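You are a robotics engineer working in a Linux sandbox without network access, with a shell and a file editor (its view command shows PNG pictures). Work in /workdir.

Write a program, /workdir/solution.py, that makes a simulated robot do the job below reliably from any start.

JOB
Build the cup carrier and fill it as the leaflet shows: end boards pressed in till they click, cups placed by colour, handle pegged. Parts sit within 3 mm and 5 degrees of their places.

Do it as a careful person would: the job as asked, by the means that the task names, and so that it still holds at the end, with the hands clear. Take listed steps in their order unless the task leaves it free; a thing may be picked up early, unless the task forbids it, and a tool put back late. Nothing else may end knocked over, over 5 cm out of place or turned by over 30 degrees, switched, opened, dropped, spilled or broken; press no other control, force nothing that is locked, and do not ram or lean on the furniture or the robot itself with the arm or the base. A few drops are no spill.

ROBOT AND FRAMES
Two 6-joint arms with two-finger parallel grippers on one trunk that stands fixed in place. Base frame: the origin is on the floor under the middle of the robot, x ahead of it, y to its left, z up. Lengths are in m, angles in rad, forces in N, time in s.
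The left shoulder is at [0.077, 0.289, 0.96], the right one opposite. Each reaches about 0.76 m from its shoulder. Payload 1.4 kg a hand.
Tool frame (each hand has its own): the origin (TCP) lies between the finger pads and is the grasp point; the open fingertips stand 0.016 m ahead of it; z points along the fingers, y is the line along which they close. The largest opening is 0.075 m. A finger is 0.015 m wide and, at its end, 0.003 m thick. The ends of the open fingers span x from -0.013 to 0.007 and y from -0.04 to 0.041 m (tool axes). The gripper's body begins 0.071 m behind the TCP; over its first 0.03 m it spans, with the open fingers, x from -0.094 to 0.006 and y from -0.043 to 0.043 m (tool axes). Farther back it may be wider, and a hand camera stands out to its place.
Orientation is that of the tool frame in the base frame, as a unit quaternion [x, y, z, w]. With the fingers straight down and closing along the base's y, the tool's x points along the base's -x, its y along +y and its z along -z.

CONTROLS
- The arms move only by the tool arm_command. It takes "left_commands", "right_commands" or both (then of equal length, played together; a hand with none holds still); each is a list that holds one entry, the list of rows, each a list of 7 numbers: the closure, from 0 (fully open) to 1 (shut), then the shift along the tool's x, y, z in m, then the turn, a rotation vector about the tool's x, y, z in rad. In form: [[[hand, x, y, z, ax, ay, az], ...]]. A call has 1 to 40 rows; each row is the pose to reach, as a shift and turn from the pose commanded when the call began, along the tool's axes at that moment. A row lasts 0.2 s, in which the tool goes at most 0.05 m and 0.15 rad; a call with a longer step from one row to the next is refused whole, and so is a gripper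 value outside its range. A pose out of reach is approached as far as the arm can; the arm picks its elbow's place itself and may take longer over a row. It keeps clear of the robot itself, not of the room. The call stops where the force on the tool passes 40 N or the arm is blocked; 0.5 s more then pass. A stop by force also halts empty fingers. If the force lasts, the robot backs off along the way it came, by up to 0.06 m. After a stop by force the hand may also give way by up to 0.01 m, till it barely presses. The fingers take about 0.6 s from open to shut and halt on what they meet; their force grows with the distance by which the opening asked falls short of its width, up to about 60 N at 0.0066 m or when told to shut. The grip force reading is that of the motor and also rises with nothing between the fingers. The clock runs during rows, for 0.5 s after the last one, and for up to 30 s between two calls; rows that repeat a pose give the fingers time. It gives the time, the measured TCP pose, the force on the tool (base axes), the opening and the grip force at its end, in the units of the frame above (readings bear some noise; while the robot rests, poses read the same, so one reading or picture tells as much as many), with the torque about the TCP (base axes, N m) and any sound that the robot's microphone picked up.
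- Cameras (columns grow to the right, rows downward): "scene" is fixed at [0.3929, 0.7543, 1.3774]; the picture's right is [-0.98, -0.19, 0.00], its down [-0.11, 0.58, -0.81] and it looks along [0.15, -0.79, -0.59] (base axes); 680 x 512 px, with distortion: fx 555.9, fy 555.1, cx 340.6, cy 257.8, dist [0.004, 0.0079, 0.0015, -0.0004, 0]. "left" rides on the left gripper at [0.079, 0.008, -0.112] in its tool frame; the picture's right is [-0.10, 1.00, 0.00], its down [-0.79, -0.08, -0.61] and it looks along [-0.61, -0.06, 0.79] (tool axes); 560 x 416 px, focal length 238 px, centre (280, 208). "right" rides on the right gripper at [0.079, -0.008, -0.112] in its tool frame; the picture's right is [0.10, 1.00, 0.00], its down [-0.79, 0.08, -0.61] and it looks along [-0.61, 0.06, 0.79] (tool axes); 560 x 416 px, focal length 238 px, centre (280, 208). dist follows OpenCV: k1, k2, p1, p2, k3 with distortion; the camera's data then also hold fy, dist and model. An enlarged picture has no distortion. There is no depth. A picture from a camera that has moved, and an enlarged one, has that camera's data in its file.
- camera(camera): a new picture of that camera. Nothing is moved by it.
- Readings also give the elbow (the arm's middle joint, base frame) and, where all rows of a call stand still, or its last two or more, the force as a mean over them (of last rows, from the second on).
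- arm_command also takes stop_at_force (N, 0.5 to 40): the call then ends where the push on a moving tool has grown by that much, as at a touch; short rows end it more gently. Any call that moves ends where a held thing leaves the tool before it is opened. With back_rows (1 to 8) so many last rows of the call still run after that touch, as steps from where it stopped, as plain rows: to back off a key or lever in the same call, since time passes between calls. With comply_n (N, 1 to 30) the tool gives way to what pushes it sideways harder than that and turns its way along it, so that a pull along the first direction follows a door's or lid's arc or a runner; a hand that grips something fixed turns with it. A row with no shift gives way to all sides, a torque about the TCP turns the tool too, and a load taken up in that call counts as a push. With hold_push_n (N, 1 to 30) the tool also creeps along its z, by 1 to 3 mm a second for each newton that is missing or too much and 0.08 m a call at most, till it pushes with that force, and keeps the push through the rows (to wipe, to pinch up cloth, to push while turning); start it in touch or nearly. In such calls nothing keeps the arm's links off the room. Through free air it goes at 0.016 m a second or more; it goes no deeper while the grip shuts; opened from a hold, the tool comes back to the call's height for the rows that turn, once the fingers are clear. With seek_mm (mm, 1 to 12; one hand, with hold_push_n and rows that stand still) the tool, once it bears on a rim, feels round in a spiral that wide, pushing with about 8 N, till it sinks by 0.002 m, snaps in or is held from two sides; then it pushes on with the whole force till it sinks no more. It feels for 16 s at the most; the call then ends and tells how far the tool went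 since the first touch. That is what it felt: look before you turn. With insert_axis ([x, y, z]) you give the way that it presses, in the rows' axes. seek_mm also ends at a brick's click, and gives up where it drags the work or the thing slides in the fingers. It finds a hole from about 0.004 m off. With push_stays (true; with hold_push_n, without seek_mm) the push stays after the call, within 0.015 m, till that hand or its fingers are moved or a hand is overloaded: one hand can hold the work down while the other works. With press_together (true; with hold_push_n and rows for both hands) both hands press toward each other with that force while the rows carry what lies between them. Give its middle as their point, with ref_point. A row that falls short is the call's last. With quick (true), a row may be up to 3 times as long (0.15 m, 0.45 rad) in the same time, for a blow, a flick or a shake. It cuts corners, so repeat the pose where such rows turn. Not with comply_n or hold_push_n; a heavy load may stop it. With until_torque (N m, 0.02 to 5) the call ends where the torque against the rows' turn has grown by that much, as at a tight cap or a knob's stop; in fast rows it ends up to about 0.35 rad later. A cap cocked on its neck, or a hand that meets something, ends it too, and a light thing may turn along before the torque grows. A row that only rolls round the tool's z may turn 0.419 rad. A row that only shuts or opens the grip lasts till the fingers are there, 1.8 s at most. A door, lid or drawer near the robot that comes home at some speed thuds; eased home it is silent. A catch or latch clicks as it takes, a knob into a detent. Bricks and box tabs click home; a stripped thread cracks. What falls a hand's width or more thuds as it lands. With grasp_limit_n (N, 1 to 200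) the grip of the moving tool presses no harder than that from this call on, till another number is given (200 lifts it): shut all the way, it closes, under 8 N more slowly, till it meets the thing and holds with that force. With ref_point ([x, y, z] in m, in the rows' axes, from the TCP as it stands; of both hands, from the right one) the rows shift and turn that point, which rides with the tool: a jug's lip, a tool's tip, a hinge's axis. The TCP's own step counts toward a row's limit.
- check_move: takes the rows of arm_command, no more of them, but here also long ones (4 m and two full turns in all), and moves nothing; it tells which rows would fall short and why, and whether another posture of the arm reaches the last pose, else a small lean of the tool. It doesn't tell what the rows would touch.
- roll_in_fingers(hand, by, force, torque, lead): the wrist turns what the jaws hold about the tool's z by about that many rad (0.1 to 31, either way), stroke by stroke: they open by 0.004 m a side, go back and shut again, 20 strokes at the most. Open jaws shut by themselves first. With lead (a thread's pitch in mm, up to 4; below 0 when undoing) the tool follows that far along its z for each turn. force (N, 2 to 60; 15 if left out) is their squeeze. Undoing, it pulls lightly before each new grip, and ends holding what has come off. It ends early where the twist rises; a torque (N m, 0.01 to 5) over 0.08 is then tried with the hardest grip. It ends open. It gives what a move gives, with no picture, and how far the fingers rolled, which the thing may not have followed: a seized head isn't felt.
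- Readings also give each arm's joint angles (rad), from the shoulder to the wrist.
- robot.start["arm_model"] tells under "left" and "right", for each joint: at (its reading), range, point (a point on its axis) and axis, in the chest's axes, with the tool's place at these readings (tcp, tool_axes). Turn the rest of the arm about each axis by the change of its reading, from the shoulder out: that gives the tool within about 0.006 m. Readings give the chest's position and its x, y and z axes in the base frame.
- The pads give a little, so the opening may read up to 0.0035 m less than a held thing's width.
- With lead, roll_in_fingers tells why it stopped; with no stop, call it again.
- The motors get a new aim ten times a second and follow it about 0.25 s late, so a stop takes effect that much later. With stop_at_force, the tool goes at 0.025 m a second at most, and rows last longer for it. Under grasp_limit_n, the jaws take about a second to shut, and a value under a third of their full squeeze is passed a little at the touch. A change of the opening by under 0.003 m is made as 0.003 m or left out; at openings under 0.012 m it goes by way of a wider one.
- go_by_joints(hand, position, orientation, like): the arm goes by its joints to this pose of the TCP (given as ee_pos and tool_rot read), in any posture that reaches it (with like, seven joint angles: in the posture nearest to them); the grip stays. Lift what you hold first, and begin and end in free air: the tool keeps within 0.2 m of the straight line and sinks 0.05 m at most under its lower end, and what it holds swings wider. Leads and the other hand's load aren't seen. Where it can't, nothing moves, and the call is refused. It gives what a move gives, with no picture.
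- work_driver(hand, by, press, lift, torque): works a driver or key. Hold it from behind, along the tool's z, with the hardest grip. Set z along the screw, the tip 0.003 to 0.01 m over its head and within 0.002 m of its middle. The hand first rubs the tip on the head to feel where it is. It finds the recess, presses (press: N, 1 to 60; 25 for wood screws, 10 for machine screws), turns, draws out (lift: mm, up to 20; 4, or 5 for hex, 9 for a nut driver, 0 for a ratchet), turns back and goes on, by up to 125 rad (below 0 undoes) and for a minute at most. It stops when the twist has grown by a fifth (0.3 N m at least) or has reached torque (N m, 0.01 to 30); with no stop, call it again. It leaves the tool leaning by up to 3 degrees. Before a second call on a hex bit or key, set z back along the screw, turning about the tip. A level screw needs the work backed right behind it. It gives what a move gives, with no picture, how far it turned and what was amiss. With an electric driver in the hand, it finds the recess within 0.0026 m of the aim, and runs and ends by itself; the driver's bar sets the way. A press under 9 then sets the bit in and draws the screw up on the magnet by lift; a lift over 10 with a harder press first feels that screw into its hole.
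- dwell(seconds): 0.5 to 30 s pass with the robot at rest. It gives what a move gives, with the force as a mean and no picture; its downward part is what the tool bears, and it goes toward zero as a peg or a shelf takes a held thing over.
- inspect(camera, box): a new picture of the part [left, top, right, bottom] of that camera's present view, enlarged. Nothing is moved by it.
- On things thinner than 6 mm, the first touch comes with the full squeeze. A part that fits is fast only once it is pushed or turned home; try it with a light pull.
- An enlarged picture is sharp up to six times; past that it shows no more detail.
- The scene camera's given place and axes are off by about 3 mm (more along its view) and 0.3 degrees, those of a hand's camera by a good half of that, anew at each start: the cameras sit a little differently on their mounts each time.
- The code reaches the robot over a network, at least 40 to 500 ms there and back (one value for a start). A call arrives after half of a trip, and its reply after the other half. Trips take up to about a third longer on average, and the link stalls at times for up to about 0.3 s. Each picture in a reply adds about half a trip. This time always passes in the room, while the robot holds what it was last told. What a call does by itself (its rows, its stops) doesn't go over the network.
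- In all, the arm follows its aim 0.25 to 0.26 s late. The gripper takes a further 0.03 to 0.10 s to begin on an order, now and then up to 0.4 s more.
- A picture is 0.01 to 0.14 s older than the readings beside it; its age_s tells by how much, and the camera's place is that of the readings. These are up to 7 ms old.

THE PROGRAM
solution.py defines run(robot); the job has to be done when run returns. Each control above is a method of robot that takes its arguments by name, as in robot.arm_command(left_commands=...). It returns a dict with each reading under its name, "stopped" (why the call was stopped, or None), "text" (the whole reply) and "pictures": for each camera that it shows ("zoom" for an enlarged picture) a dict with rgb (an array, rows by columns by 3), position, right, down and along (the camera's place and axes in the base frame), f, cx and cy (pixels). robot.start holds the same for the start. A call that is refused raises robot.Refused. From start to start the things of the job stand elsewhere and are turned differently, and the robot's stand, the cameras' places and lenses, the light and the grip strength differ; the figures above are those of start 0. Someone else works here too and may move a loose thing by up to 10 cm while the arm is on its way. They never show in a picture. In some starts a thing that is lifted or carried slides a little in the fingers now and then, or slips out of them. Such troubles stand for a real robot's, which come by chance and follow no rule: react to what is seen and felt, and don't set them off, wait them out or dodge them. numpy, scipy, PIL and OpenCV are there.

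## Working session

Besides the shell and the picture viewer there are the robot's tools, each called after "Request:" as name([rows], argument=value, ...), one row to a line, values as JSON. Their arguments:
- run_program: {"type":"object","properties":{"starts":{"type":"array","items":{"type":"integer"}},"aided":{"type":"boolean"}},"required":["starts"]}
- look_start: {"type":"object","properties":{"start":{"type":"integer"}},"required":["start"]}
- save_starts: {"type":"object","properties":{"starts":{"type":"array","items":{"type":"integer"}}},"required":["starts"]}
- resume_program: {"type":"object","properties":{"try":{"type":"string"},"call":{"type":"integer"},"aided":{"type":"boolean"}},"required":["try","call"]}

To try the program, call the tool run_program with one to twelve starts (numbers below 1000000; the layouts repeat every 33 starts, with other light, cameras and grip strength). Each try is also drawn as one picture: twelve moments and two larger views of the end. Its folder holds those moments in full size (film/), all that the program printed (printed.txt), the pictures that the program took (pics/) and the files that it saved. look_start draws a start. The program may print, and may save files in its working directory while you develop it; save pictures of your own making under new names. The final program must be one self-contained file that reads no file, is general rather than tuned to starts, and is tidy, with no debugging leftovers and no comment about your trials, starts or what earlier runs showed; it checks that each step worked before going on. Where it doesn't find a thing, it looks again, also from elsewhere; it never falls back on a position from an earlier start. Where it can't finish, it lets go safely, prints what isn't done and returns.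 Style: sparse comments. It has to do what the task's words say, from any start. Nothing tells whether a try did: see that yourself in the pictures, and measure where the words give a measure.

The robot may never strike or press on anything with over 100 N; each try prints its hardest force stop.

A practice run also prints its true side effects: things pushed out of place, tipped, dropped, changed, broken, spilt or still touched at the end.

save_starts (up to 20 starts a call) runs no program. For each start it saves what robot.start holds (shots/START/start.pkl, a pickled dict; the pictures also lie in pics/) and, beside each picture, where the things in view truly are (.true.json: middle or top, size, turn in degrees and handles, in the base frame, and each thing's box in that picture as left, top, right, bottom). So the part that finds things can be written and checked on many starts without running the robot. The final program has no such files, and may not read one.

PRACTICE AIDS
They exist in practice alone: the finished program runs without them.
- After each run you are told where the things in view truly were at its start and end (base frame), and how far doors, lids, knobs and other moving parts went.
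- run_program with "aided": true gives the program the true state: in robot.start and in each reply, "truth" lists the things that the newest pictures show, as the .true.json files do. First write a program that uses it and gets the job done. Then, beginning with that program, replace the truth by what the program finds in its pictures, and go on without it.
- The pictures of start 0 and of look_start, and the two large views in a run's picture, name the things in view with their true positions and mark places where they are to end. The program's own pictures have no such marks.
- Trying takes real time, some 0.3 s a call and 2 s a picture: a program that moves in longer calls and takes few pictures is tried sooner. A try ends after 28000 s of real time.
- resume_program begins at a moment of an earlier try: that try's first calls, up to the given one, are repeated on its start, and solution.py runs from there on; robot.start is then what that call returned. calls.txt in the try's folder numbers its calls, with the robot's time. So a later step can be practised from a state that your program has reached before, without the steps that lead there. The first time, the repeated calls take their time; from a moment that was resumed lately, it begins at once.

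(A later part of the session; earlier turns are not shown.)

```bash
cd /workdir/dev/src; cat l_handling.py
```

```text
# ---------------------------------------------------------------- taking, fitting and putting down

IN_HAND = np.array([3 * MM, 1 * MM, 3 * MM, 0.7 * DEG, 3 * DEG, 0.7 * DEG])
CUP_IN_HAND = np.array([2 * MM, 1 * MM, 2 * MM, 0.4 * DEG, 0.4 * DEG, 0.4 * DEG])
LEANS = [turn(x=a * DEG) for a in (-5, 5)]


class Handling(Cell):
    def approach(self, part, hand, grasp, pick):
        """Brings the open hand over a part and looks at it, and at what is round it, from there."""
        part.T = inv(part.parent.world()) @ pick.part
        self.make_room(hand, pick.joints[[0, -1]])
        hand.open(grasp.width + KINDS[part.shape].spare[0])
        self.travel(hand, pick.joints[-1])
        self.look([(hand, np.vstack([corners(part) + 0.06 * d for d in (EX, EY, -EX, -EY)]))], part)
        hand.slide(shift(z=0.75 * HOVER) @ part.world() @ grasp.T)
        self.look([(hand, corners(part))], part)

    def grip(self, part, hand, grasp, T, back=EZ, spare=None):
        """Eases the open hand onto a part that is at T, and shuts it."""
        for distance in (0.02, 0.02, 0):
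            target = pose(distance * back) @ T @ grasp.T
            if norm(np.cross(target[:3, 3] - hand.tool.T[:3, 3], back)) > 1.5 * MM or not distance:
                hand.slide(target, 0.25)
        spy('at', tw(inv(T @ grasp.T) @ hand.tool.T))  #DBG
        hand.shut(KINDS[part.shape].squeeze)
        spy('shut', hand.width, tw(inv(T @ grasp.T) @ hand.tool.T))  #DBG
        if abs(hand.width - grasp.width + MM) > 3.5 * MM:
            self.let_go(hand, grasp.width + (spare or KINDS[part.shape].spare[0]), back)
            raise Upset(f'the {part.name} was missed')

    def let_go(self, hand, width, back=EZ):
        hand.load = None
        hand.relax()
        hand.open(width)
        hand.slide(pose(HOVER * back) @ hand.tool.T, 0.25)

    def hold(self, part, hand, grasp):
        off = twist(inv(hand.tool.T) @ part.world() @ grasp.T) * IN_PLANE
        part.parent = seated(untwist(off), hand.tool, CUP_IN_HAND if KINDS[part.shape] is CUP else IN_HAND)
        part.T, part.share, hand.load, hand.grasp = inv(grasp.T), 1.0, part, grasp

    def check_hold(self, hand):
        """Where a look has shown that the part slid in the fingers, the plan has to be made anew."""
        part, slid = hand.load, untwist(twist(hand.load.parent.T) * IN_PLANE)
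        if has_slid(slid, 8):
            self.hold(part, hand, Grasp(inv(slid @ part.T), hand.grasp.width / MM, 2, hand.grasp.fitting))
            raise Upset(f'the {part.name} slid in the fingers')

    def take(self, part, hand, grasp, pick):
        self.approach(part, hand, grasp, pick)
        self.grip(part, hand, grasp, part.world())
        self.hold(part, hand, grasp)
        hand.slide(shift(z=HOVER) @ hand.tool.T, free=False)

    def lower(self, hand, option):
        """Brings what the hand holds down onto the bare table."""
        part = hand.load
        self.make_room(hand, option.joints[[0, -1]])
        self.travel(hand, option.joints[-1])
        self.look([(hand, np.vstack([corners(part), corners(part, option.part)]))], part)
        self.check_hold(hand)
        for height in (0.015, 0.002):
            hand.slide(shift(z=height) @ option.part @ inv(part.world()) @ hand.tool.T, 0.2, free=height > 0.01)
        hand.press(-3.5 * EZ)

    def set_down(self, hand, option):
        part = hand.load
        self.lower(hand, option)
        heading = math.atan2(*part.world()[1::-1, 2]) if part.shape is PEG else yaw_of(option.part)
        part.parent = Node('foot', T=flat(*part.world()[:2, 3], heading), play=LOOSE)
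        part.T = RESTS[part.shape][0][0]
        self.let_go(hand, hand.grasp.width + KINDS[part.shape].spare[0])
        self.look([(hand, corners(part))], part)

    def shift_grip(self, hand, option, grasp):
        """Stands a board on the table and, with the fingers kept close round it, takes a new hold on it."""
        part = hand.load
        self.lower(hand, option)
        stand = levelled(part.world())
        hand.relax()
        hand.open(grasp.width + 4 * MM)
        for _ in range(2):
            hand.slide(stand @ grasp.T, 0.15)
        hand.shut(KINDS[part.shape].squeeze)
        part.parent, part.T = None, stand
        self.hold(part, hand, grasp)
        hand.slide(shift(z=HOVER) @ hand.tool.T, free=False)

    def drag(self, handle, hand, grasp, pick, stations):
        """Slides the carrier over the table through the stations, by one of its own parts."""
        foot = handle.chain()[-1]
        start = foot.T
        self.make_room(hand, hand.joints_for(stations @ inv(start) @ pick.part @ grasp.T)[0])
        self.approach(handle, hand, grasp, pick)
        self.grip(handle, hand, grasp, handle.world() @ inv(handle.T) @ upright(handle.parent) @ handle.T)
        hold = inv(foot.T) @ hand.tool.T
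        tools = stations @ inv(start) @ foot.T @ hold
        try:
            hand.drive(hand.joints_for(tools)[0], 0.25, -3 * EZ, free=False)
            lag = levelled(tools[-1] @ inv(hold)) @ inv(levelled(hand.tool.T @ inv(hold)))
            spy('dragged', tw(inv(tools[-1]) @ hand.tool.T), hand.force)  #DBG
            hand.slide(between(tools[-1], lag @ tools[-1], 0.8), 0.2, -3 * EZ, free=False)
            spy('dragged', tw(inv(tools[-1]) @ hand.tool.T), hand.force)  #DBG
            hand.relax()
        finally:
            foot.T = levelled(hand.tool.T @ inv(hold))
            self.let_go(hand, grasp.width + KINDS[handle.shape].spare[1])
        self.look([(hand, corners(self.family(handle)[0]))], handle, LEANS[:2 * (handle.shape is LONG)])

    def rake(self, bar, hand, joints, T):
        """Draws the shut fingers through the joints, so that they bring the bar to about T."""
        self.make_room(hand, joints)
        hand.open(0)
        self.travel(hand, joints[0])
        tools = inv(bar.world()) @ np.array([hand.pose_at(q) for q in joints[1:]])
        self.look([(hand, corners(bar))], bar)
        tools = bar.world() @ tools
        for tool in (shift(z=0.022) @ tools[0], tools[0]):
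            hand.slide(tool, 0.25)
        hand.drive(np.clip(hand.joints_for(tools[1:])[0], Q_LOW, Q_HIGH), 0.25, free=False)
        bar.parent.T = T @ inv(bar.T)
        hand.open(OPEN)
        self.find_again(bar)


def misfit(part, goal=None):
    """How far each corner of a part, or each end of a round one's axis, is from its place, in that place's axes."""
    X = part.shape.corners * ([0, 0, 1] if len(KINDS[part.shape].turns) > 2 else 1)
    goal = part.parent.parent.world() @ part.parent.seat if goal is None else goal
    return apply(inv(goal) @ part.world(), X) - X


def upright(seat):
    """What would turn a seated part back to how it should stand, leaving it where it is."""
    return pose(r=(inv(seat.T) @ seat.seat)[:3, :3])


class Fitting:
    """Puts a part into its seat, or sets it right there, while the other hand looks on."""

    def __init__(self, cell, part, hand, grasp, seat):
        self.cell, self.part, self.hand, self.grasp, self.seat = cell, part, hand, grasp, seat
        self.kind, self.watched = KINDS[part.shape], False

    def goal(self, depth=0.0):
        return self.seat.parent.world() @ self.seat.seat @ pose(-self.kind.way * depth)

    def inward(self):
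        return self.goal()[:3, :3] @ self.kind.way

    def aim(self, depth):
        hold = inv(self.part.world()) @ self.hand.tool.T if self.hand.load else self.grasp.T
        return self.goal(depth) @ pose(self.bias(depth)) @ hold

    def bias(self, depth):
        """A cup comes down clear of the end board, a cross slat meets leaning long slats, a peg centres the bar."""
        to_seat = self.seat.seat[:3, :3].T
        if self.kind is CUP and depth > 0.055:
            return to_seat @ EX * -0.11 * self.seat.seat[0, 3]
        if self.part.shape is CROSS and depth > 0.012:
            slats = [n for n in self.cell.family(self.seat) if n.shape is LONG]
            offsets = [wrap(apply(inv(self.goal()) @ n.world(), [0, 0, 0.029])[0], PITCH * MM) for n in slats]
            return EX * (min(offsets) + max(offsets)) / 2
        if self.part.shape is PEG and depth < 0.012:
            return to_seat @ EX * -misfit(self.seat.parent)[:, 0].mean()
        return np.zeros(3)

    def depth(self):
        return -(misfit(self.part, self.goal()) @ self.kind.way).mean()

    def aside(self):
        """How far the leading end is off its line."""
        shape, way = self.part.shape, self.kind.way
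        leading = misfit(self.part, self.goal())[shape.corners @ way > shape.centre @ way]
        return norm(np.cross(leading - self.bias(self.depth()), way), axis=1).max()

    def sits(self):
        return norm(misfit(self.part) - self.bias(0), axis=1).max() < self.kind.leeway

    def watch(self, depth):
        shape, hand = self.part.shape, self.hand
        leading = shape.dots[np.argsort(-shape.dots @ self.kind.way)[:len(shape.dots) // 4:len(shape.dots) // 200 + 1]]
        joints = hand.joints_for(np.array([self.aim(depth + 0.01), self.aim(depth / 2), self.aim(0)]))[0]
        self.watched = self.cell.watch(self.cell.other(hand), apply(self.goal(depth), leading), joints)

    def look(self, guesses=()):
        focus = np.vstack([corners(self.part), corners(self.part, self.goal())])
        hands = [self.hand, self.cell.other(self.hand)][:1 + self.watched]
        self.cell.look([(hand, focus) for hand in hands], self.part, guesses)
        self.note('seen', tw(self.part.parent.T if self.hand.load else np.eye(4)))  #DBG

    def note(self, word, *more):  #DBG
        spy('    ', word, tw(inv(self.goal()) @ self.part.world()), self.hand.force, *more)  #DBG

    def close_in(self, depth, aside, along, goes):
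        """Small moves scatter, so they are repeated till the readings are near enough (mm)."""
        for _ in range(goes):
            if self.aside() < aside * MM and abs(self.depth() - depth) < along * MM:
                break
            self.hand.slide(self.aim(depth), 0.15)
            self.note('again')  #DBG

    def line_up(self, depth):
        if self.aside() > 0.025:
            raise Upset(f'the {self.part.name} has strayed from its seat')
        self.hand.slide(self.aim(depth), 0.2)
        self.look()
        self.close_in(depth, 1.4, 3, 2)

    def enter(self, mouth, vigour):
        """One go at an opening: line up, move in softly, and jiggle where the part stands on the rim."""
        self.line_up(mouth + 5 * MM)
        self.hand.slide(self.aim(mouth - (10 if self.kind is CUP else 5) * MM), 0.15, free=False)
        self.note('in')  #DBG
        if self.depth() > mouth - 4 * MM:
            self.hand.shake(2.5 * self.inward(), vigour)
            self.note('shaken')  #DBG
        if self.part.shape in (BAR, PEG):
            self.look()

    def next_mouth(self):
        """The opening that the part has yet to enter, or 0; a peg sticks as soon as its tip is in."""
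        lead = 0.5 * MM if self.part.shape is PEG and self.aside() < 1.8 * MM else 4 * MM
        return max([0, *self.kind.mouths[self.kind.mouths < self.depth() + lead]])

    def centre_cup(self, attempt):
        if self.depth() > 6 * MM:
            self.line_up(4 * MM)
        self.close_in(0.3 * MM, 0.9, 1.2, 8)
        self.look()
        return self.aside() < (1.2 + 0.2 * attempt) * MM and self.depth() < 2 * MM

    def work_in(self, attempt):
        """A tight peg goes in bit by bit, under a push that grows only while it stands still."""
        hand, push = self.hand, 4
        hand.shut(200)
        for k in range(40):
            before = self.depth()
            if before < 0.7 * MM or push > (30 if before < 0.019 else 18):
                break
            hand.slide(self.aim(max(before - 3 * MM, 0)), 0.15, push * self.inward(), free=False)
            self.note('step', push)  #DBG
            push += 2 * (before - self.depth() < 1.2 * MM)
            if k % 4 == 3:
                self.look()
        hand.press(min(push + 4 + 3 * attempt, 33) * self.inward())
        hand.press(np.zeros(3))
        self.look()
        if self.aside() > MM:
            self.close_in(0, 0.8, 3, 4)
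            self.look()
        return self.depth() < 1.2 * MM and self.aside() < 1.5 * MM

    def push_home(self, attempt):
        hand, push = self.hand, self.kind.push
        hand.slide(self.aim(0), 0.15, free=not push)
        self.note('down')  #DBG
        if self.depth() > 3 * MM:
            hand.shake(3 * self.inward())
        if push:
            hand.press(min(push * (1 + 0.6 * attempt), push + 3 * attempt + 9 * (push < 30)) * self.inward())
            self.note('pressed')  #DBG
            hand.press(np.zeros(3))
        else:
            self.close_in(0, 3, 0.7, 6)
        self.look()
        return abs(self.depth()) < (2 * MM if push else MM) and (self.part.shape is not END or 'snap' in hand.heard)

    def insert(self):
        """Works the part through its openings; tells whether it is past the last of them."""
        home = self.centre_cup if self.kind is CUP else self.work_in if self.part.shape is PEG else self.push_home
        goes, last = 0, None
        for _ in range(24):
            mouth = self.next_mouth()
            goes = goes + 1 if mouth == last else 0
            if goes > (7 if mouth else 3):
                break
            try:
                if mouth != last and mouth and self.part.shape is BAR:
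                    self.watch(mouth)
                last = mouth
                if mouth:
                    self.enter(mouth, min(1 + 0.1 * goes, 1.4))
                elif home(goes):
                    break
            except Stopped:
                pass
        return not mouth

    def release(self):
        off = twist(inv(self.goal()) @ self.part.world())
        play = 1.5 * self.kind.play + np.r_[abs(self.kind.way), 0, 0, 0]
        self.seat.T = self.seat.seat @ untwist(np.clip(off, -play, play))
        self.part.parent, self.part.T = self.seat, np.eye(4)
        self.cell.let_go(self.hand, self.grasp.width + self.kind.spare[1], -self.inward())
        self.look(LEANS[:2 * (self.part.shape is LONG)])
        spy('SITS', self.part.name, norm(misfit(self.part) - self.bias(0), axis=1).max())  #DBG

    def grip_again(self):
        T = self.part.world() @ upright(self.seat)
        self.cell.grip(self.part, self.hand, self.grasp, T, -self.inward(), self.kind.spare[1])
        self.cell.hold(self.part, self.hand, self.grasp)
        self.look()

    def work(self):
        hand, sag = self.hand, self.hand.sag
        self.watch(self.kind.mouths[0] if hand.load else 0)
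        self.look()
        if hand.load:
            self.cell.check_hold(hand)
        for _ in range(4):
            if not hand.load:
                if self.sits():
                    break
                self.grip_again()
            if not self.insert():
                raise Upset(f'the {self.part.name} does not go in')
            hand.sag = (sag + hand.sag) / 2
            self.release()

    def run(self):
        """After a trouble the part is left where it is if it is well in, and else drawn out again."""
        hand, hover = self.hand, self.kind.mouths[0] + 0.02
        self.cell.travel(hand, hand.joints_for(self.aim(hover))[0])
        hand.heard = ''
        try:
            self.work()
        except Upset as upset:
            if hand.load and upset.lost is not hand.load:
                if self.depth() < self.kind.mouths[-1] - 6 * MM and self.aside() < 5 * MM:
                    self.release()
                elif self.depth() < hover - 8 * MM:
                    hand.slide(pose((self.depth() - hover) * self.inward()) @ hand.tool.T, 0.2, free=False)
            raise
```

```bash
cd /workdir/dev/src; cat m_job.py; cat ../spy.py ../live.py ../build.py
```

```text
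# ---------------------------------------------------------------- the job

DETOUR = 8
EASY = 4.5


def unhandiness(places):
    """How badly the carrier stands for the steps to come: it is best near the robot, and crosswise."""
    x, y, askew = places[..., 0, 3], places[..., 1, 3], np.arcsin(np.minimum(abs(places[..., 0, 0]), 1))
    return 40 * np.maximum(x - 0.38, 0) + 20 * abs(y) + 5 * np.maximum(askew - 0.25, 0)


class Job(Handling):
    def __init__(self, robot):
        super().__init__(robot)
        self.steps, self.off, self.drags = [], {}, 0
        self.troubles, self.mends = Counter(), Counter()

    def begin(self):
        base = Node('base', BASE)
        views = survey(self.hands, base) or survey(self.hands, base)
        if not views:
            raise Failed('the base was not found')
        self.base = loose('base', BASE, base.T)
        stock = Stock(views, self.base)
        self.things, self.stock, self.bounds = stock.things, stock.all, stock.bounds
        self.steps = [stock.plates[:3], stock.plates[3:5], stock.plates[5:], stock.cups, [stock.bar], stock.pegs]
        self.cups, self.bar, self.pegs = stock.cups, stock.bar, stock.pegs

    def host(self, shape):
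        return self.bar if shape is PEG else self.base

    def fitted(self, part):
        return part.chain()[-1] is self.base.parent

    def vacant(self, shape):
        taken = [n.world()[:3, 3] for n in self.family(self.base) if n.shape is shape]
        host = self.host(shape)
        frame = host.world() if self.fitted(host) else self.base.world() @ PLACES[BAR][0]
        return [T for T in frame @ np.array(PLACES[shape]) if all(norm(T[:3, 3] - p) > 0.015 for p in taken)]

    def picks(self, part):
        for hand in self.hands:
            if hand.load is part:
                return {(hand, hand.grasp): Option(part.world(), None, 0)}
        return reach(self.spaces(part), part.shape, [part.world()])

    def puts(self, part):
        return reach(self.spaces(part), part.shape, self.vacant(part.shape), True)

    def prospects(self, places, parts, picks):
        """For each place of the carrier, what it would cost to fill each seat of these parts."""
        to_base, costs = inv(self.base.world()), []
        around = tree_of(*(apply(to_base, n.dots()) for n in self.family(self.base)))
        for shape in dict.fromkeys(part.shape for part in parts):
            keys = [(hand, grasp) for hand in self.hands for grasp in KINDS[shape].grasps if grasp.fitting]
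            partners = {key: DETOUR for key in keys if shape in RESTS}
            for part, key in itertools.product(parts, keys):
                if part.shape is shape and key in picks[part]:
                    partners[key] = min(partners.get(key, np.inf), picks[part][key].cost)
            costs += [outlook(places, shape, to_base @ T, partners, around) for T in self.vacant(shape)]
        return np.minimum(costs, 30)

    def plan_drag(self, parts, picks):
        """A way to slide the carrier to where the parts go in more easily, if that is worth it."""
        carrier, foot = self.family(self.base), self.base.parent
        handles = [n for n in carrier if n.shape is END] or [n for n in carrier if n.shape is LONG]
        start = foot.T
        filled, ahead = any(n in carrier for n in self.cups), parts[0].shape in (LONG, CROSS, END)
        if parts[0] in self.cups and not filled:
            parts = parts + [n for n in (self.bar, *self.pegs) if n in self.things]
            picks = {**picks, **{n: self.picks(n) for n in parts if n not in picks}}
        costs = self.prospects(start[None], parts, picks)[:, 0]
        now = costs.sum() + 20 * (not self.puts(parts[0]))
        easy = costs.max() < 14 and now < EASY * len(parts) and ahead * unhandiness(start) < 4
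        if not handles or easy or filled and now < costs.sum() + 1 and costs.max() < 20:
            return None
        floor, outline = Floor([n for n in self.things if n not in carrier], self.bounds), sparse(BASE.dots, 0.012)
        least = min(0.012, floor.room(start[None], outline)[0] - 2 * MM)
        places = floor.places([[0.32, -0.12], [0.58, 0.13]], 0.02, yaw_of(start) + np.arange(-105, 106, 15) * DEG, outline, 0.014)
        if not len(places):
            return None
        moves = np.array([twist(inv(start) @ T) for T in places])
        costs = (self.prospects(places, parts, picks).sum(0) + ahead * unhandiness(places)
                 + 1.5 + 0.15 * len(carrier) + 4 * norm(moves[:, :2], axis=1) + 0.4 * abs(moves[:, 5]))
        grips = [(handle, *key, pick) for handle in handles
                 for key, pick in reach(self.spaces(handle), handle.shape, [handle.world()]).items() if key[1].fitting]
        spaces = {hand: self.space(hand, carrier, False) for hand in self.hands}
        best = now + ahead * unhandiness(start) - 1, None
        for k in np.argsort(costs):
            if costs[k] > best[0] - 0.5:
                break
            stations = np.array([between(start, places[k], s) for s in np.linspace(0, 1, 13)])
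            if floor.room(stations, outline).min() < least:
                continue
            ways = []
            for handle, hand, grasp, pick in grips:
                tools = stations @ inv(start) @ pick.part @ grasp.T
                joints, cost = awkwardness(hand, np.vstack([tools, [shift(z=HOVER) @ tools[-1]]]))
                ways.append((costs[k] + 0.3 * (cost + pick.cost + grasp.cost), joints, (handle, hand, grasp, pick, stations)))
            for cost, joints, plan in sorted(ways, key=first):
                if cost < best[0] and spaces[plan[1]].passes(joints[::3], plan[1].hull(plan[2].width), 0.012):
                    foot.T = places[k]
                    best = min(best, (cost + 20 * (not self.puts(parts[0])), plan), key=first)
                    foot.T = start
                    break
        spy('drag', round(now, 1), round(best[0], 1), best[1] and (tw(start), tw(best[1][-1][-1]), best[1][0].name, best[1][1].name))  #DBG
        return best[1]

    def plan_relay(self, part, picks, puts):
        """A spot on the table to which one grasp can bring the part and from which another can put it in."""
        if part.shape not in RESTS or not picks or not puts:
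            return np.inf, None, None, None, None
        rest = RESTS[part.shape][0][0]
        yaws = np.arange(0, max(RESTS[part.shape][0][2], 1), 20) * DEG
        floor = Floor([n for n in self.things if n is not part], self.bounds)
        places = floor.places([[0.22, -0.52], [0.62, 0.53]], 0.03, yaws, sparse(apply(rest, part.shape.dots), 0.015), 0.025)
        costs = sum(outlook(places, part.shape, rest, {key: o.cost for key, o in ends.items()}) for ends in (picks, puts))
        costs = costs + 3 * norm(places[:, :2, 3] - part.middle()[:2], axis=1)
        spaces, best, tried = self.spaces(part), (np.inf, None, None, None, None), []
        for k in np.argsort(costs):
            if costs[k] > best[0] - 1 or costs[k] == np.inf or len(tried) > 40:
                break
            if all(norm(places[k] - T) > 0.05 for T in tried):
                tried.append(places[k])
                there = reach(spaces, part.shape, [places[k] @ rest], only={*picks, *puts})
                cost, *plan = pair(picks, there)
                best = min(best, (cost + pair(there, puts)[0], *plan), key=first)
        return best

    def plan_shift(self, hand, puts):
        """A spot at which a board that is held badly can be stood, and the proper grasp to take it with there."""
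        part = hand.load
        grasps = [g for g in KINDS[part.shape].grasps if g.width == hand.grasp.width]
        grasp = min(grasps, key=lambda g: ((hand, g) not in puts) + norm(twist(inv(g.T) @ hand.grasp.T) * [1, 1, 1, 0.1, 0.1, 0.1]))
        floor, space = Floor([n for n in self.things if n is not part], self.bounds), self.space(hand, shy=False)
        places = floor.places([[0.22, -0.52], [0.62, 0.53]], 0.03, np.arange(0, 360, 15) * DEG, sparse(part.shape.dots, 0.015), 0.015)
        joints, costs = awkwardness(hand, np.hstack([strokes(part.shape, places, g, False) for g in (grasp, hand.grasp)]))
        costs += 3 * norm(places[:, :3, 3] - part.middle(), axis=1)
        for k in np.argsort(costs)[:min(200, np.isfinite(costs).sum())]:
            if min(space.gap(q, hand.hull(grasp.width + 0.01)) for q in joints[k]) > 0.008:
                return Option(places[k], joints[k, joints.shape[1] // 2:], costs[k]), grasp
        raise Failed(f'there is no room to take a new hold on the {part.name}')

    def plan_rake(self, bar):
        """A stroke of shut fingers that swings one end of a far bar toward the robot."""
        floor, outline = Floor([n for n in self.things if n is not bar], self.bounds), sparse(BAR.dots, 0.01)
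        spaces, best = self.spaces(bar), (np.inf, None)
        for space, T, angle in itertools.product(spaces, alike(BAR, [bar.world()]), (15, 28, 42)):
            hand, hull = space.hand, space.hand.hull(0)
            shoulder = apply(inv(T), hand.limbs[0].T[:3, 3])
            side = -np.sign(shoulder[1])
            swings = [T @ shift(x=0.07) @ turn(z=side * a * DEG) @ shift(x=-0.07) for a in np.linspace(0, angle, 5)]
            if floor.room(np.array(swings[1:]), outline).min() < 0.006:
                continue
            after = min([12] + [o.cost + key[1].cost for key, o in reach(spaces, BAR, swings[-1:]).items()])
            after += 25 * norm(apply(swings[-1], [-0.1, 0, 0]) - hand.limbs[0].T[:3, 3])
            for heading, lean in itertools.product(range(-45, 46, 15), (10, 20, 30, 37, 43, 48)):
                tool = hanging(0, 0, 0, math.atan2(-shoulder[1], -0.1 - shoulder[0]) / DEG + heading, lean)
                X = apply(tool, hull)
                tips = X[X[:, 2] < X[:, 2].min() + 0.016]
                if norm(tips[:, :2], axis=1).max() > 0.05:
                    continue
                x, y, _ = tips[np.argmin(side * tips[:, 1])]
                tool = shift(-0.1 - x, side * 0.015 - y, -0.005 - X[:, 2].min()) @ tool
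                tools = [pose((S @ tool)[:3, 3], (T @ tool)[:3, :3]) for S in swings]
                away = shift(*(side * 0.012 * swings[-1][:3, 1])) @ tools[-1]
                joints, cost = awkwardness(hand, np.array([shift(z=HOVER) @ tools[0], *tools, away, shift(z=HOVER) @ away]))
                cost = cost + after + 8 * tool[1, 2] ** 2
                if cost < best[0] and min(space.gap(q, hull, 0) for q in joints) > 0.008:
                    best = cost, (hand, joints, swings[-1])
        spy('rake', round(best[0], 1), best[1] and (tw(bar.world()), tw(best[1][2]), best[1][0].name))  #DBG
        return best[1]

    def put(self, hand, option, seat):
        self.make_room(hand, option.joints)
        Fitting(self, hand.load, hand, hand.grasp, seat).run()
        self.drags = 0

    def set_right(self, part):
        """Goes back to a part that seems to have shifted in its seat."""
        seat, options = part.parent, reach(self.spaces(part), part.shape, [part.world()], True)
        if options:
            (hand, grasp), option = min(options.items(), key=lambda o: o[0][1].cost + o[1].cost)
            spin = inv(part.world()) @ option.part
            seat.T, seat.seat = seat.T @ spin, seat.seat @ spin
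            self.make_room(hand, option.joints)
            hand.open(grasp.width + KINDS[part.shape].spare[1])
            Fitting(self, part, hand, grasp, seat).run()

    def review(self):
        """Looks at the whole carrier with both hands, and tells how far each part is off its place."""
        carrier = self.family(self.base)
        tops = np.vstack([apply(n.world(), n.shape.dots[n.shape.facing[:, 2] > 0.9][::15]) for n in carrier if n.shape.hue != 'wood'])
        hands = [hand for hand in self.hands if self.watch(hand, tops, [self.other(hand).q])] or self.hands
        self.look([(hand, np.vstack([corners(n) for n in carrier])) for hand in hands], self.base)
        off = {n: norm(misfit(n), axis=1).max() for n in carrier[1:]}
        spy('review', [(n.name, round(d / MM, 1)) for n, d in off.items()])  #DBG
        return off

    def mend(self, off):
        """Sets right one of the parts that are off their places; tells whether there was one to try."""
        for part in off:
            part = self.pegs[0] if part is self.bar and self.fitted(self.pegs[0]) else part
            if self.mends[part] < 3:
                self.mends[part] += 1
                self.set_right(part)
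                return True
        return False

    def touch_up(self):
        while True:
            self.off = self.review()
            if not self.mend([n for n in self.off if self.off[n] > KINDS[n.shape].leeway + 0.3 * MM]):
                return

    def renew_hold(self, hand):
        part = hand.load
        if part.shape in (LONG, CROSS, END):
            return self.shift_grip(hand, *self.plan_shift(hand, self.puts(part)))
        *_, option = self.plan_relay(part, self.picks(part), self.puts(part))
        return self.set_down(hand, option) if option else self.put_aside(hand)

    def advance(self, parts):
        """Does the next thing that brings one of these parts nearer to its seat."""
        held = [hand.load for hand in self.hands if hand.load]
        if not any(part in self.things for part in parts):
            self.find_again(parts[0])
        parts = [part for part in parts if part in self.things]
        picks = {part: self.picks(part) for part in held or parts}
        if not held and self.drags < 3 and (plan := self.plan_drag(parts, picks)):
            self.drags += 1
            self.drag(*plan)
            return any(map(self.fitted, self.cups)) and self.touch_up()
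        puts = {part: self.puts(part) for part in picks}
        plans = {part: pair(picks[part], puts[part]) for part in picks}
        part = min(plans, key=lambda p: plans[p][0] + 5 * (p.shape.hue == 'white'))
        plan, direct = plans[part], True
        if plan[0] > 11:
            for p in picks:
                relay = self.plan_relay(p, picks[p], puts[p])
                if relay[0] + 1 < plan[0]:
                    part, plan, direct = p, relay, False
        cost, hand, grasp, pick, put = plan
        if hand is None:
            if held:
                return self.renew_hold(next(iter(picks[part]))[0])
            if part.shape is BAR and puts[part] and (plan := self.plan_rake(part)):
                return self.rake(part, *plan)
            raise Failed(f'the {part.name} is out of reach')
        spy('PLAN', part.name, hand.name, direct, round(cost, 1), tw(grasp.T), pick.gap, put.gap, put.joints[0])  #DBG
        host = self.host(part.shape)
        seat = seated(inv(host.world()) @ put.part, host, KINDS[part.shape].play)
        if not held:
            self.take(part, hand, grasp, pick)
        if direct:
            self.put(hand, put, seat)
            if part in self.cups and all(map(self.fitted, self.cups)):
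                self.touch_up()
        else:
            self.set_down(hand, put)

    def recover(self, upset):
        """Looks for what is lost; where the same trouble keeps coming, a held part is taken anew."""
        key = str(upset), sum(map(len, self.left()))
        self.troubles[key] += 1
        if self.troubles[key] > 6:
            raise Failed(f'{upset}, time and again')
        for hand in self.hands:
            if upset.lost and hand.load is upset.lost:
                self.empty(hand)
            elif hand.load and self.troubles[key] in (2, 4):
                self.renew_hold(hand)
            elif hand.load and self.troubles[key] == 5:
                upset.lost = hand.load
                self.put_aside(hand)
        if upset.lost:
            self.find_again(upset.lost)

    def left(self):
        return [[part for part in step if not self.fitted(part)] for step in self.steps]

    def proceed(self):
        """Does one more thing; tells whether that was the last."""
        raised = [n for n in self.family(self.base)[1:] if -(misfit(n) @ KINDS[n.shape].way).mean() > 2.5 * MM]
        if not any(hand.load for hand in self.hands) and self.mend(raised):
            return False
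        if parts := next(filter(None, self.left()), None):
            self.advance(parts)
        else:
            self.touch_up()
        return not parts

    def work(self):
        upset = None
        for _ in range(90):
            checkpoint(self)  #DBG
            try:
                if upset:
                    upset, last = None, upset
                    self.recover(last)
                if self.proceed():
                    return
            except Upset as trouble:
                print(trouble)
                spy('UPSET', trouble)  #DBG
                upset = trouble
        raise Failed('it takes too many goes')

    def put_aside(self, hand):
        """Lowers what a hand still holds onto a free spot of the table, and lets go."""
        floor = Floor([n for n in self.things if n is not hand.load], self.bounds)
        X = hand.load.dots() - hand.tool.T[:3, 3]
        places = floor.places([[0.25, -0.5], [0.6, 0.5]], 0.03, [0], sparse(X, 0.015), 0.03).reshape(-1, 4, 4)
        tools = np.array([pose(T[:3, 3] - EZ * X[:, 2].min(), hand.tool.T[:3, :3]) for T in places]).reshape(-1, 4, 4)
        joints, cost = awkwardness(hand, np.stack([tools, shift(z=HOVER) @ tools], 1))
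        for k in np.argsort(cost)[:min(10, np.isfinite(cost).sum())]:
            if self.space(hand).gap(joints[k, 0], hand.hull(OPEN)) > 0.01:
                self.travel(hand, joints[k, 1])
                hand.slide(tools[k], 0.2)
                break
        self.empty(hand)

    def finish(self):
        """Leaves the hands empty and clear, and says what isn't done."""
        for hand, tidy in itertools.product(self.hands, (self.put_aside, self.empty, self.park)):
            try:
                if hand.load or tidy == self.park:
                    tidy(hand)
            except (Failed, hand.robot.Refused) as trouble:
                print(trouble)
        missing = [part.name for parts in self.left() for part in parts] if self.steps else ['everything']
        askew = [f'{part.name} by {d / MM:.1f} mm' for part, d in self.off.items() if d > 3 * MM]
        if missing:
            print('not put in:', ', '.join(missing))
        if askew:
            print('off its place:', ', '.join(askew))
        if self.off and not missing and not askew:
            print('the carrier is built, filled and pegged')

    def empty(self, hand):
        part = hand.load
        part.parent, part.T = Node('foot', T=levelled(shift(*part.middle())), play=LOOSE), np.eye(4)
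        self.let_go(hand, min(OPEN, hand.grasp.width + 0.02))


def run(robot):
    job = Job(robot)
    try:
        job.begin()
        job.work()
    except (Failed, robot.Refused) as trouble:
        print('giving up:', trouble)
    job.finish()
import os,time,pickle,io
def spy(*a): print('  .',*a,flush=True)
def spy_reply(hand,reply): pass
def spy_look(*a): pass
def spy_fit(*a): pass
def checkpoint(*a): pass
def tw(T): d=twist(T); return np.round(np.r_[d[:3]*1e3,d[3:]/DEG],1)
def _named():
    G=globals();N={k:v for k,v in G.items() if isinstance(v,Shape) or (isinstance(v,type) and k in('Node','View','Hand','Job','Stock','Cell','Grasp','Option'))}
    for k in('FINGERS','LIMBS'): N.update({f'{k}{i}':s for i,s in enumerate(G[k])})
    N.update({f'g{j}_{i}':g for j,k in enumerate(KINDS.values()) for i,g in enumerate(k.grasps)})
    N.update({'cup'+k:s for k,s in CUPS.items()});return N
def dump(obj,f):
    ids={id(v):k for k,v in _named().items()}
    class P(pickle.Pickler):
        def persistent_id(s,o): return 'robot' if hasattr(type(o),'is_robot') and not isinstance(o,type) else ids.get(id(o))
    with open(f,'wb') as o: P(o).dump(obj)
def undump(f,robot=None):
    N=_named();N['robot']=robot
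    class U(pickle.Unpickler):
        def persistent_load(s,k): return N[k]
    return U(open(f,'rb')).load()
def draw(view,nodes,hiders,sc=2,fit=None,gain=.7):
    im=cv2.resize((255*(view.rgb/255.)**gain).astype(np.uint8),None,fx=sc,fy=sc,interpolation=cv2.INTER_CUBIC)
    for o in ([o for o in fit.lines if o.view is view] if fit else [Outline(view,n,hiders,7) for n in nodes]):
        if not len(o.X):continue
        uv=o.locate()
        if not fit:o.aim()
        for i,(u,a,s) in enumerate(zip(uv,o.along,o.span)):
            col=(0,255,255) if not fit else (0,255,0) if o.hold[i]>.4 else (255,0,255)
            p,q=[tuple(np.round(((u+k*a*s*.15+.5)*sc-.5)*16).astype(int)) for k in (-1,1)]
            cv2.line(im,p,q,col,1,cv2.LINE_AA,4)
    return im
def spy_move(*a): pass
def spy_views(*a): pass
np.set_printoptions(legacy='1.25',precision=4,suppress=True,linewidth=200)
class Proxy:
    is_robot=True;truth=[]
    def __init__(s,r): s.r,s.start,s.Refused,s.n,s.t=r,r.start,r.Refused,0,0
    def __getattr__(s,k):
        def f(**a):
            s.n+=1;out=getattr(s.r,k)(**a);s.t=out.get('time_s',s.t);s.truth=(s.truth+[out['truth']])[-2:] if 'truth' in out and k in('camera','inspect') else s.truth;return out
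        return f
def spy(*a):
    with open('log.txt','a') as f: print(f'{PX.n} {PX.t:.0f}s',*a,file=f)
def spy_reply(hand,reply):
    t=[l for l in reply['text'].splitlines() if not l.startswith(('left_','right_','time_s','chest','left joints','right joints'))]
    if t: spy('   reply',hand.name,' | '.join(t)[:260])
def spy_look(job,views,*a):
    for v in views: v.tones={}
    dump((job,views,*a),f'look{PX.n:04d}.pkl')
def spy_fit(job,views,fit,subject):
    with open('truth.pkl','ab') as f: pickle.dump(dict(n=PX.n,truth=PX.truth[-len(views):],subject=job.things.index(subject),held=[job.things.index(h.load) for h in job.hands if h.load],est=[(n.name,n.world(),n.middle(),n.chain()[-1] is job.base.parent) for n in job.things]),f)
    ims=[draw(v,None,None,1,fit) for v in views];h=max(i.shape[0] for i in ims)
    cv2.imwrite(f'look{PX.n:04d}.jpg',np.hstack([np.pad(i,((0,h-i.shape[0]),(0,0),(0,0))) for i in ims])[...,::-1])
def checkpoint(job): spy('checkpoint');dump((job,PX.n),f'ck{PX.n:04d}.pkl')
def spy_move(h,before,drag,pace,free):
    with open('moves.pkl','ab') as f: pickle.dump(dict(n=PX.n,side=h.side,q0=before,q=h.q,goal=h.goal,drag=drag,sag=h.sag.copy(),push=h.push,pace=pace,free=free,load=h.load and h.load.name,force=h.force),f)
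_run=run
def run(robot):
    global PX
    PX=Proxy(robot);t=time.time()
    try:
        if RESUME:
            job,PX.n=undump(RESUME,PX);Job.begin=lambda s:s.__dict__.update(job.__dict__);_run(PX)
        else: _run(PX)
    except Exception as e:
        import traceback;spy(traceback.format_exc());print('EXC',repr(e))
    spy('end',round(time.time()-t),round(time.process_time()))
def spy_views(views,family,known):
    cv2.imwrite(f'look{PX.n:04d}.jpg',draw(views[-1],family,family+known,1)[...,::-1])
    for v in views: v.tones={}
    dump((views,family,known),f'find{PX.n:04d}.pkl')
import glob,sys
src=[open(f).read().strip('\n') for f in sorted(glob.glob('/workdir/dev/src/*.py'))]
text='\n\n\n'.join(src)+'\n'
if 'final' in sys.argv:
    text=''.join(l for l in text.splitlines(True) if '#DBG' not in l)
else:
    r=[a for a in sys.argv[1:] if a.endswith('.pkl')]
    text+=f'\nRESUME={r[0] if r else None!r}\n'+open('/workdir/dev/spy.py').read()+open('/workdir/dev/live.py').read()+''.join(open(a).read() for a in sys.argv[1:] if a.endswith('.py'))
compile(text,'solution.py','exec')
open('/workdir/solution.py','w').write(text);print(len(text.splitlines()),'lines')
```

```bash
cd /workdir/runs; grep -n "out of reach" 023_start8/log.txt | head -5 | cut -c1-420; echo; awk '$1>=205 && $1<=222' 023_start8/log.txt | cut -c1-300; echo ======; grep -n "out of reach" 023_start12/log.txt 023_start2/log.txt | cut -c1-420
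```

```text
160:216 425s    reply left left hand out of reach, approached as far as the arm can: row 8 (row 8: the arm would meet the other arm; short by 0.003 m and 0.0 rad)
161:216 425s UPSET the left arm was stopped: out of reach
165:218 428s    reply left left hand out of reach, approached as far as the arm can: row 1 (row 1: the arm would meet the other arm; short by 0.013 m and 0.017 rad)
166:218 428s UPSET the left arm was stopped: out of reach
170:220 432s    reply left left hand out of reach, approached as far as the arm can: row 1 (row 1: the arm would meet the other arm; short by 0.014 m and 0.017 rad)

205 407s      down [-0.7  0.4 -0.  -0.2 -0.1 -0.1] [0.8 0.8 0.4]
206 409s      pressed [-1.2  0.8 -1.5 -0.   0.1 -0.2] [0.4 0.5 6.6]
209 411s look [3.2, 2.7] [0.82, 0.75] 15 [ 0.3 -0.3 -0.7  0.  -0.2 -0. ] [-0.7 -0.3 -0.3  0.2 -0.1 -0.2] [1.19, 1.19] 0.82 [0.86, 0.79]
209 411s      seen [-0.1 -0.6  0.2 -0.1 -0.2 -0.6] [-0.1  1.  -0.2] [-0.7 -0.1  2.2 -0.3  0.5  0.2]
214 418s look [2.3, 2.7] [0.75, 0.74] 6 [-0.6 -0.5  0.1  0.   0.  -0.2] [ 0.   0.6  0.2  0.2  0.  -0.1] [1.13, 1.14] 0.8 [0.81, 0.79]
214 418s      seen [-0.5 -0.2 -0.2  0.2 -0.2 -0.2] [ 0.2  0.5 -1. ] [0. 0. 0. 0. 0. 0.]
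214 418s SITS cross slat 0.0009625596961432354
214 418s checkpoint
214 418s PLAN end board left True 2.4 [ -2.8   0.  112.7   0.  172.    0. ] 0.009625642024828625 0.03 [0.5623 0.4781 1.7284 0.8388 1.6716 0.8243]
215 421s travel left [5, 2, 1]
216 425s    reply left left hand out of reach, approached as far as the arm can: row 8 (row 8: the arm would meet the other arm; short by 0.003 m and 0.0 rad)
216 425s UPSET the left arm was stopped: out of reach
216 425s checkpoint
216 425s PLAN end board left True 2.4 [ -2.8   0.  112.7   0.  172.    0. ] 0.009625642024828693 0.03 [0.5616 0.479  1.7265 0.8401 1.6725 0.8224]
217 427s travel left [2, 2, 2]
218 428s    reply left left hand out of reach, approached as far as the arm can: row 1 (row 1: the arm would meet the other arm; short by 0.013 m and 0.017 rad)
218 428s UPSET the left arm was stopped: out of reach
218 428s checkpoint
218 428s PLAN end board left True 2.4 [ -2.8   0.  112.7   0.  172.    0. ] 0.009625642024828625 0.03 [0.5612 0.4796 1.7254 0.8409 1.673  0.8212]
219 430s travel left [2, 2, 1]
220 432s    reply left left hand out of reach, approached as far as the arm can: row 1 (row 1: the arm would meet the other arm; short by 0.014 m and 0.017 rad)
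220 432s UPSET the left arm was stopped: out of reach
220 432s checkpoint
220 432s PLAN end board left True 2.4 [ -2.8   0.  112.7   0.  172.    0. ] 0.009625642024828832 0.03 [0.5609 0.4799 1.7247 0.8414 1.6733 0.8205]
221 434s travel left [2, 2, 2]
222 436s    reply left left hand out of reach, approached as far as the arm can: row 1 (row 1: the arm would meet the other arm; short by 0.014 m and 0.017 rad)
222 436s UPSET the left arm was stopped: out of reach
222 436s checkpoint
222 436s PLAN end board left True 2.4 [ -2.8   0.  112.7   0.  172.    0. ] 0.00962564202482884 0.03 [0.5608 0.4801 1.7243 0.8417 1.6735 0.8201]
======
023_start12/log.txt:564:682 1168s    reply right right hand out of reach, approached as far as the arm can: row 3 (row 3: the arm would meet the robot's body; short by 0.009 m and 0.0 rad)
023_start12/log.txt:565:682 1168s UPSET the right arm was stopped: out of reach
023_start12/log.txt:569:683 1169s    reply right right hand out of reach, approached as far as the arm can: row 1 (row 1: the arm would meet the robot's body; short by 0.01 m and 0.0 rad)
023_start12/log.txt:570:683 1169s UPSET the right arm was stopped: out of reach
023_start2/log.txt:393:482 804s    reply left left hand out of reach, approached as far as the arm can: row 15 (row 15: the arm would meet the robot's body; short by 0.007 m and 0.017 rad)
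023_start2/log.txt:394:482 804s UPSET the left arm was stopped: out of reach
```

```bash
cd /workdir/runs; grep -n "UPSET\|PLAN\|SITS" 023_start9/log.txt | tail -32 | cut -c1-200; cat 023_start9/printed.txt
```

```text
289:381 782s SITS green cup 0.0007085105264743656
291:381 782s PLAN green cup right True 4.4 [ -3.2   0.   73.    0.  168.    0. ] 0.03 0.005052209228324897 [ 0.6747  0.7815  1.3649  0.8166  1.4828 -0.4965]
322:423 870s SITS green cup 0.0014850029920193174
324:423 870s PLAN blue cup right True 5.4 [ -4.5   0.   72.9   0.  146.    0. ] 0.03 0.00581059023569739 [ 0.7629  0.9859  1.0328  0.8863  1.0288 -1.1361]
349:459 949s SITS blue cup 0.0011019069191671323
351:459 949s PLAN white cup right True 1.3 [ -3.2   0.   73.    0.  168.    0. ] 0.03 0.01344428207500746 [ 0.8686  0.7355  1.4471  0.7753  1.4627 -0.5642]
378:493 1015s SITS white cup 0.0005607625088644377
380:493 1015s PLAN white cup right True 2.1 [ -3.2   0.   73.    0.  168.    0. ] 0.03 0.008692155586730763 [ 0.7834  0.9312  1.0966  0.9051  1.5549 -0.1316]
406:529 1095s SITS white cup 0.00040184499991111544
413:533 1106s PLAN handle bar right True 7.8 [-116.4    0.    11.3    0.   145.     0. ] 0.02249999923359136 0.005314208802678217 [ 0.4617  0.4014  1.8048  0.7078  1.0108 -1.1684]
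447:571 1186s SITS handle bar 0.0011822593555523753
449:571 1186s PLAN peg right True 8.6 [  10.8    0.    23.    -0.  -108.    -0. ] 0.008378742002708214 0.00745791688398074 [0.153  0.6359 2.0818 0.2377 0.3473 1.7123]
452:574 1198s UPSET the peg is not where it was
455:575 1198s PLAN peg right True 6.7 [   9.5    0.    25.5   -0.  -122.    -0. ] 0.01927434865814137 0.009061054394586937 [0.1763 0.5178 2.0441 0.4377 0.5875 1.6823]
503:635 1294s SITS peg 0.0003969233958318678
505:635 1294s PLAN peg right True 9.7 [-11.5   0.   18.5   0.   90.    0. ] 0.022299999066917486 0.0035244976857138773 [ 1.2182  0.7986  2.0643 -1.3166  2.4368 -0.0669]
542:684 1384s SITS peg 0.006703741790047599
553:703 1417s SITS peg 0.007074552878837278
564:722 1447s SITS peg 0.007268908163252335
575:741 1478s SITS peg 0.007308926159163774
578:743 1487s UPSET the right hand was held up on its way
581:745 1494s UPSET the right hand was held up on its way
584:747 1502s UPSET the right hand was held up on its way
592:750 1515s UPSET the right hand was held up on its way
597:752 1521s UPSET the right hand was held up on its way
606:752 1521s UPSET the right hand has no clear way back
615:752 1521s UPSET the right hand has no clear way back
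624:752 1521s UPSET the right hand has no clear way back
633:752 1521s UPSET the right hand has no clear way back
642:752 1521s UPSET the right hand has no clear way back
651:752 1521s UPSET the right hand has no clear way back
660:752 1521s UPSET the right hand has no clear way back
the peg is not where it was
the right hand was held up on its way
the right hand was held up on its way
the right hand was held up on its way
the right hand was held up on its way
the right hand was held up on its way
the right hand has no clear way back
the right hand has no clear way back
the right hand has no clear way back
the right hand has no clear way back
the right hand has no clear way back
the right hand has no clear way back
the right hand has no clear way back
giving up: the right hand has no clear way back, time and again
the right hand has no clear way back
the carrier is built, filled and pegged
```

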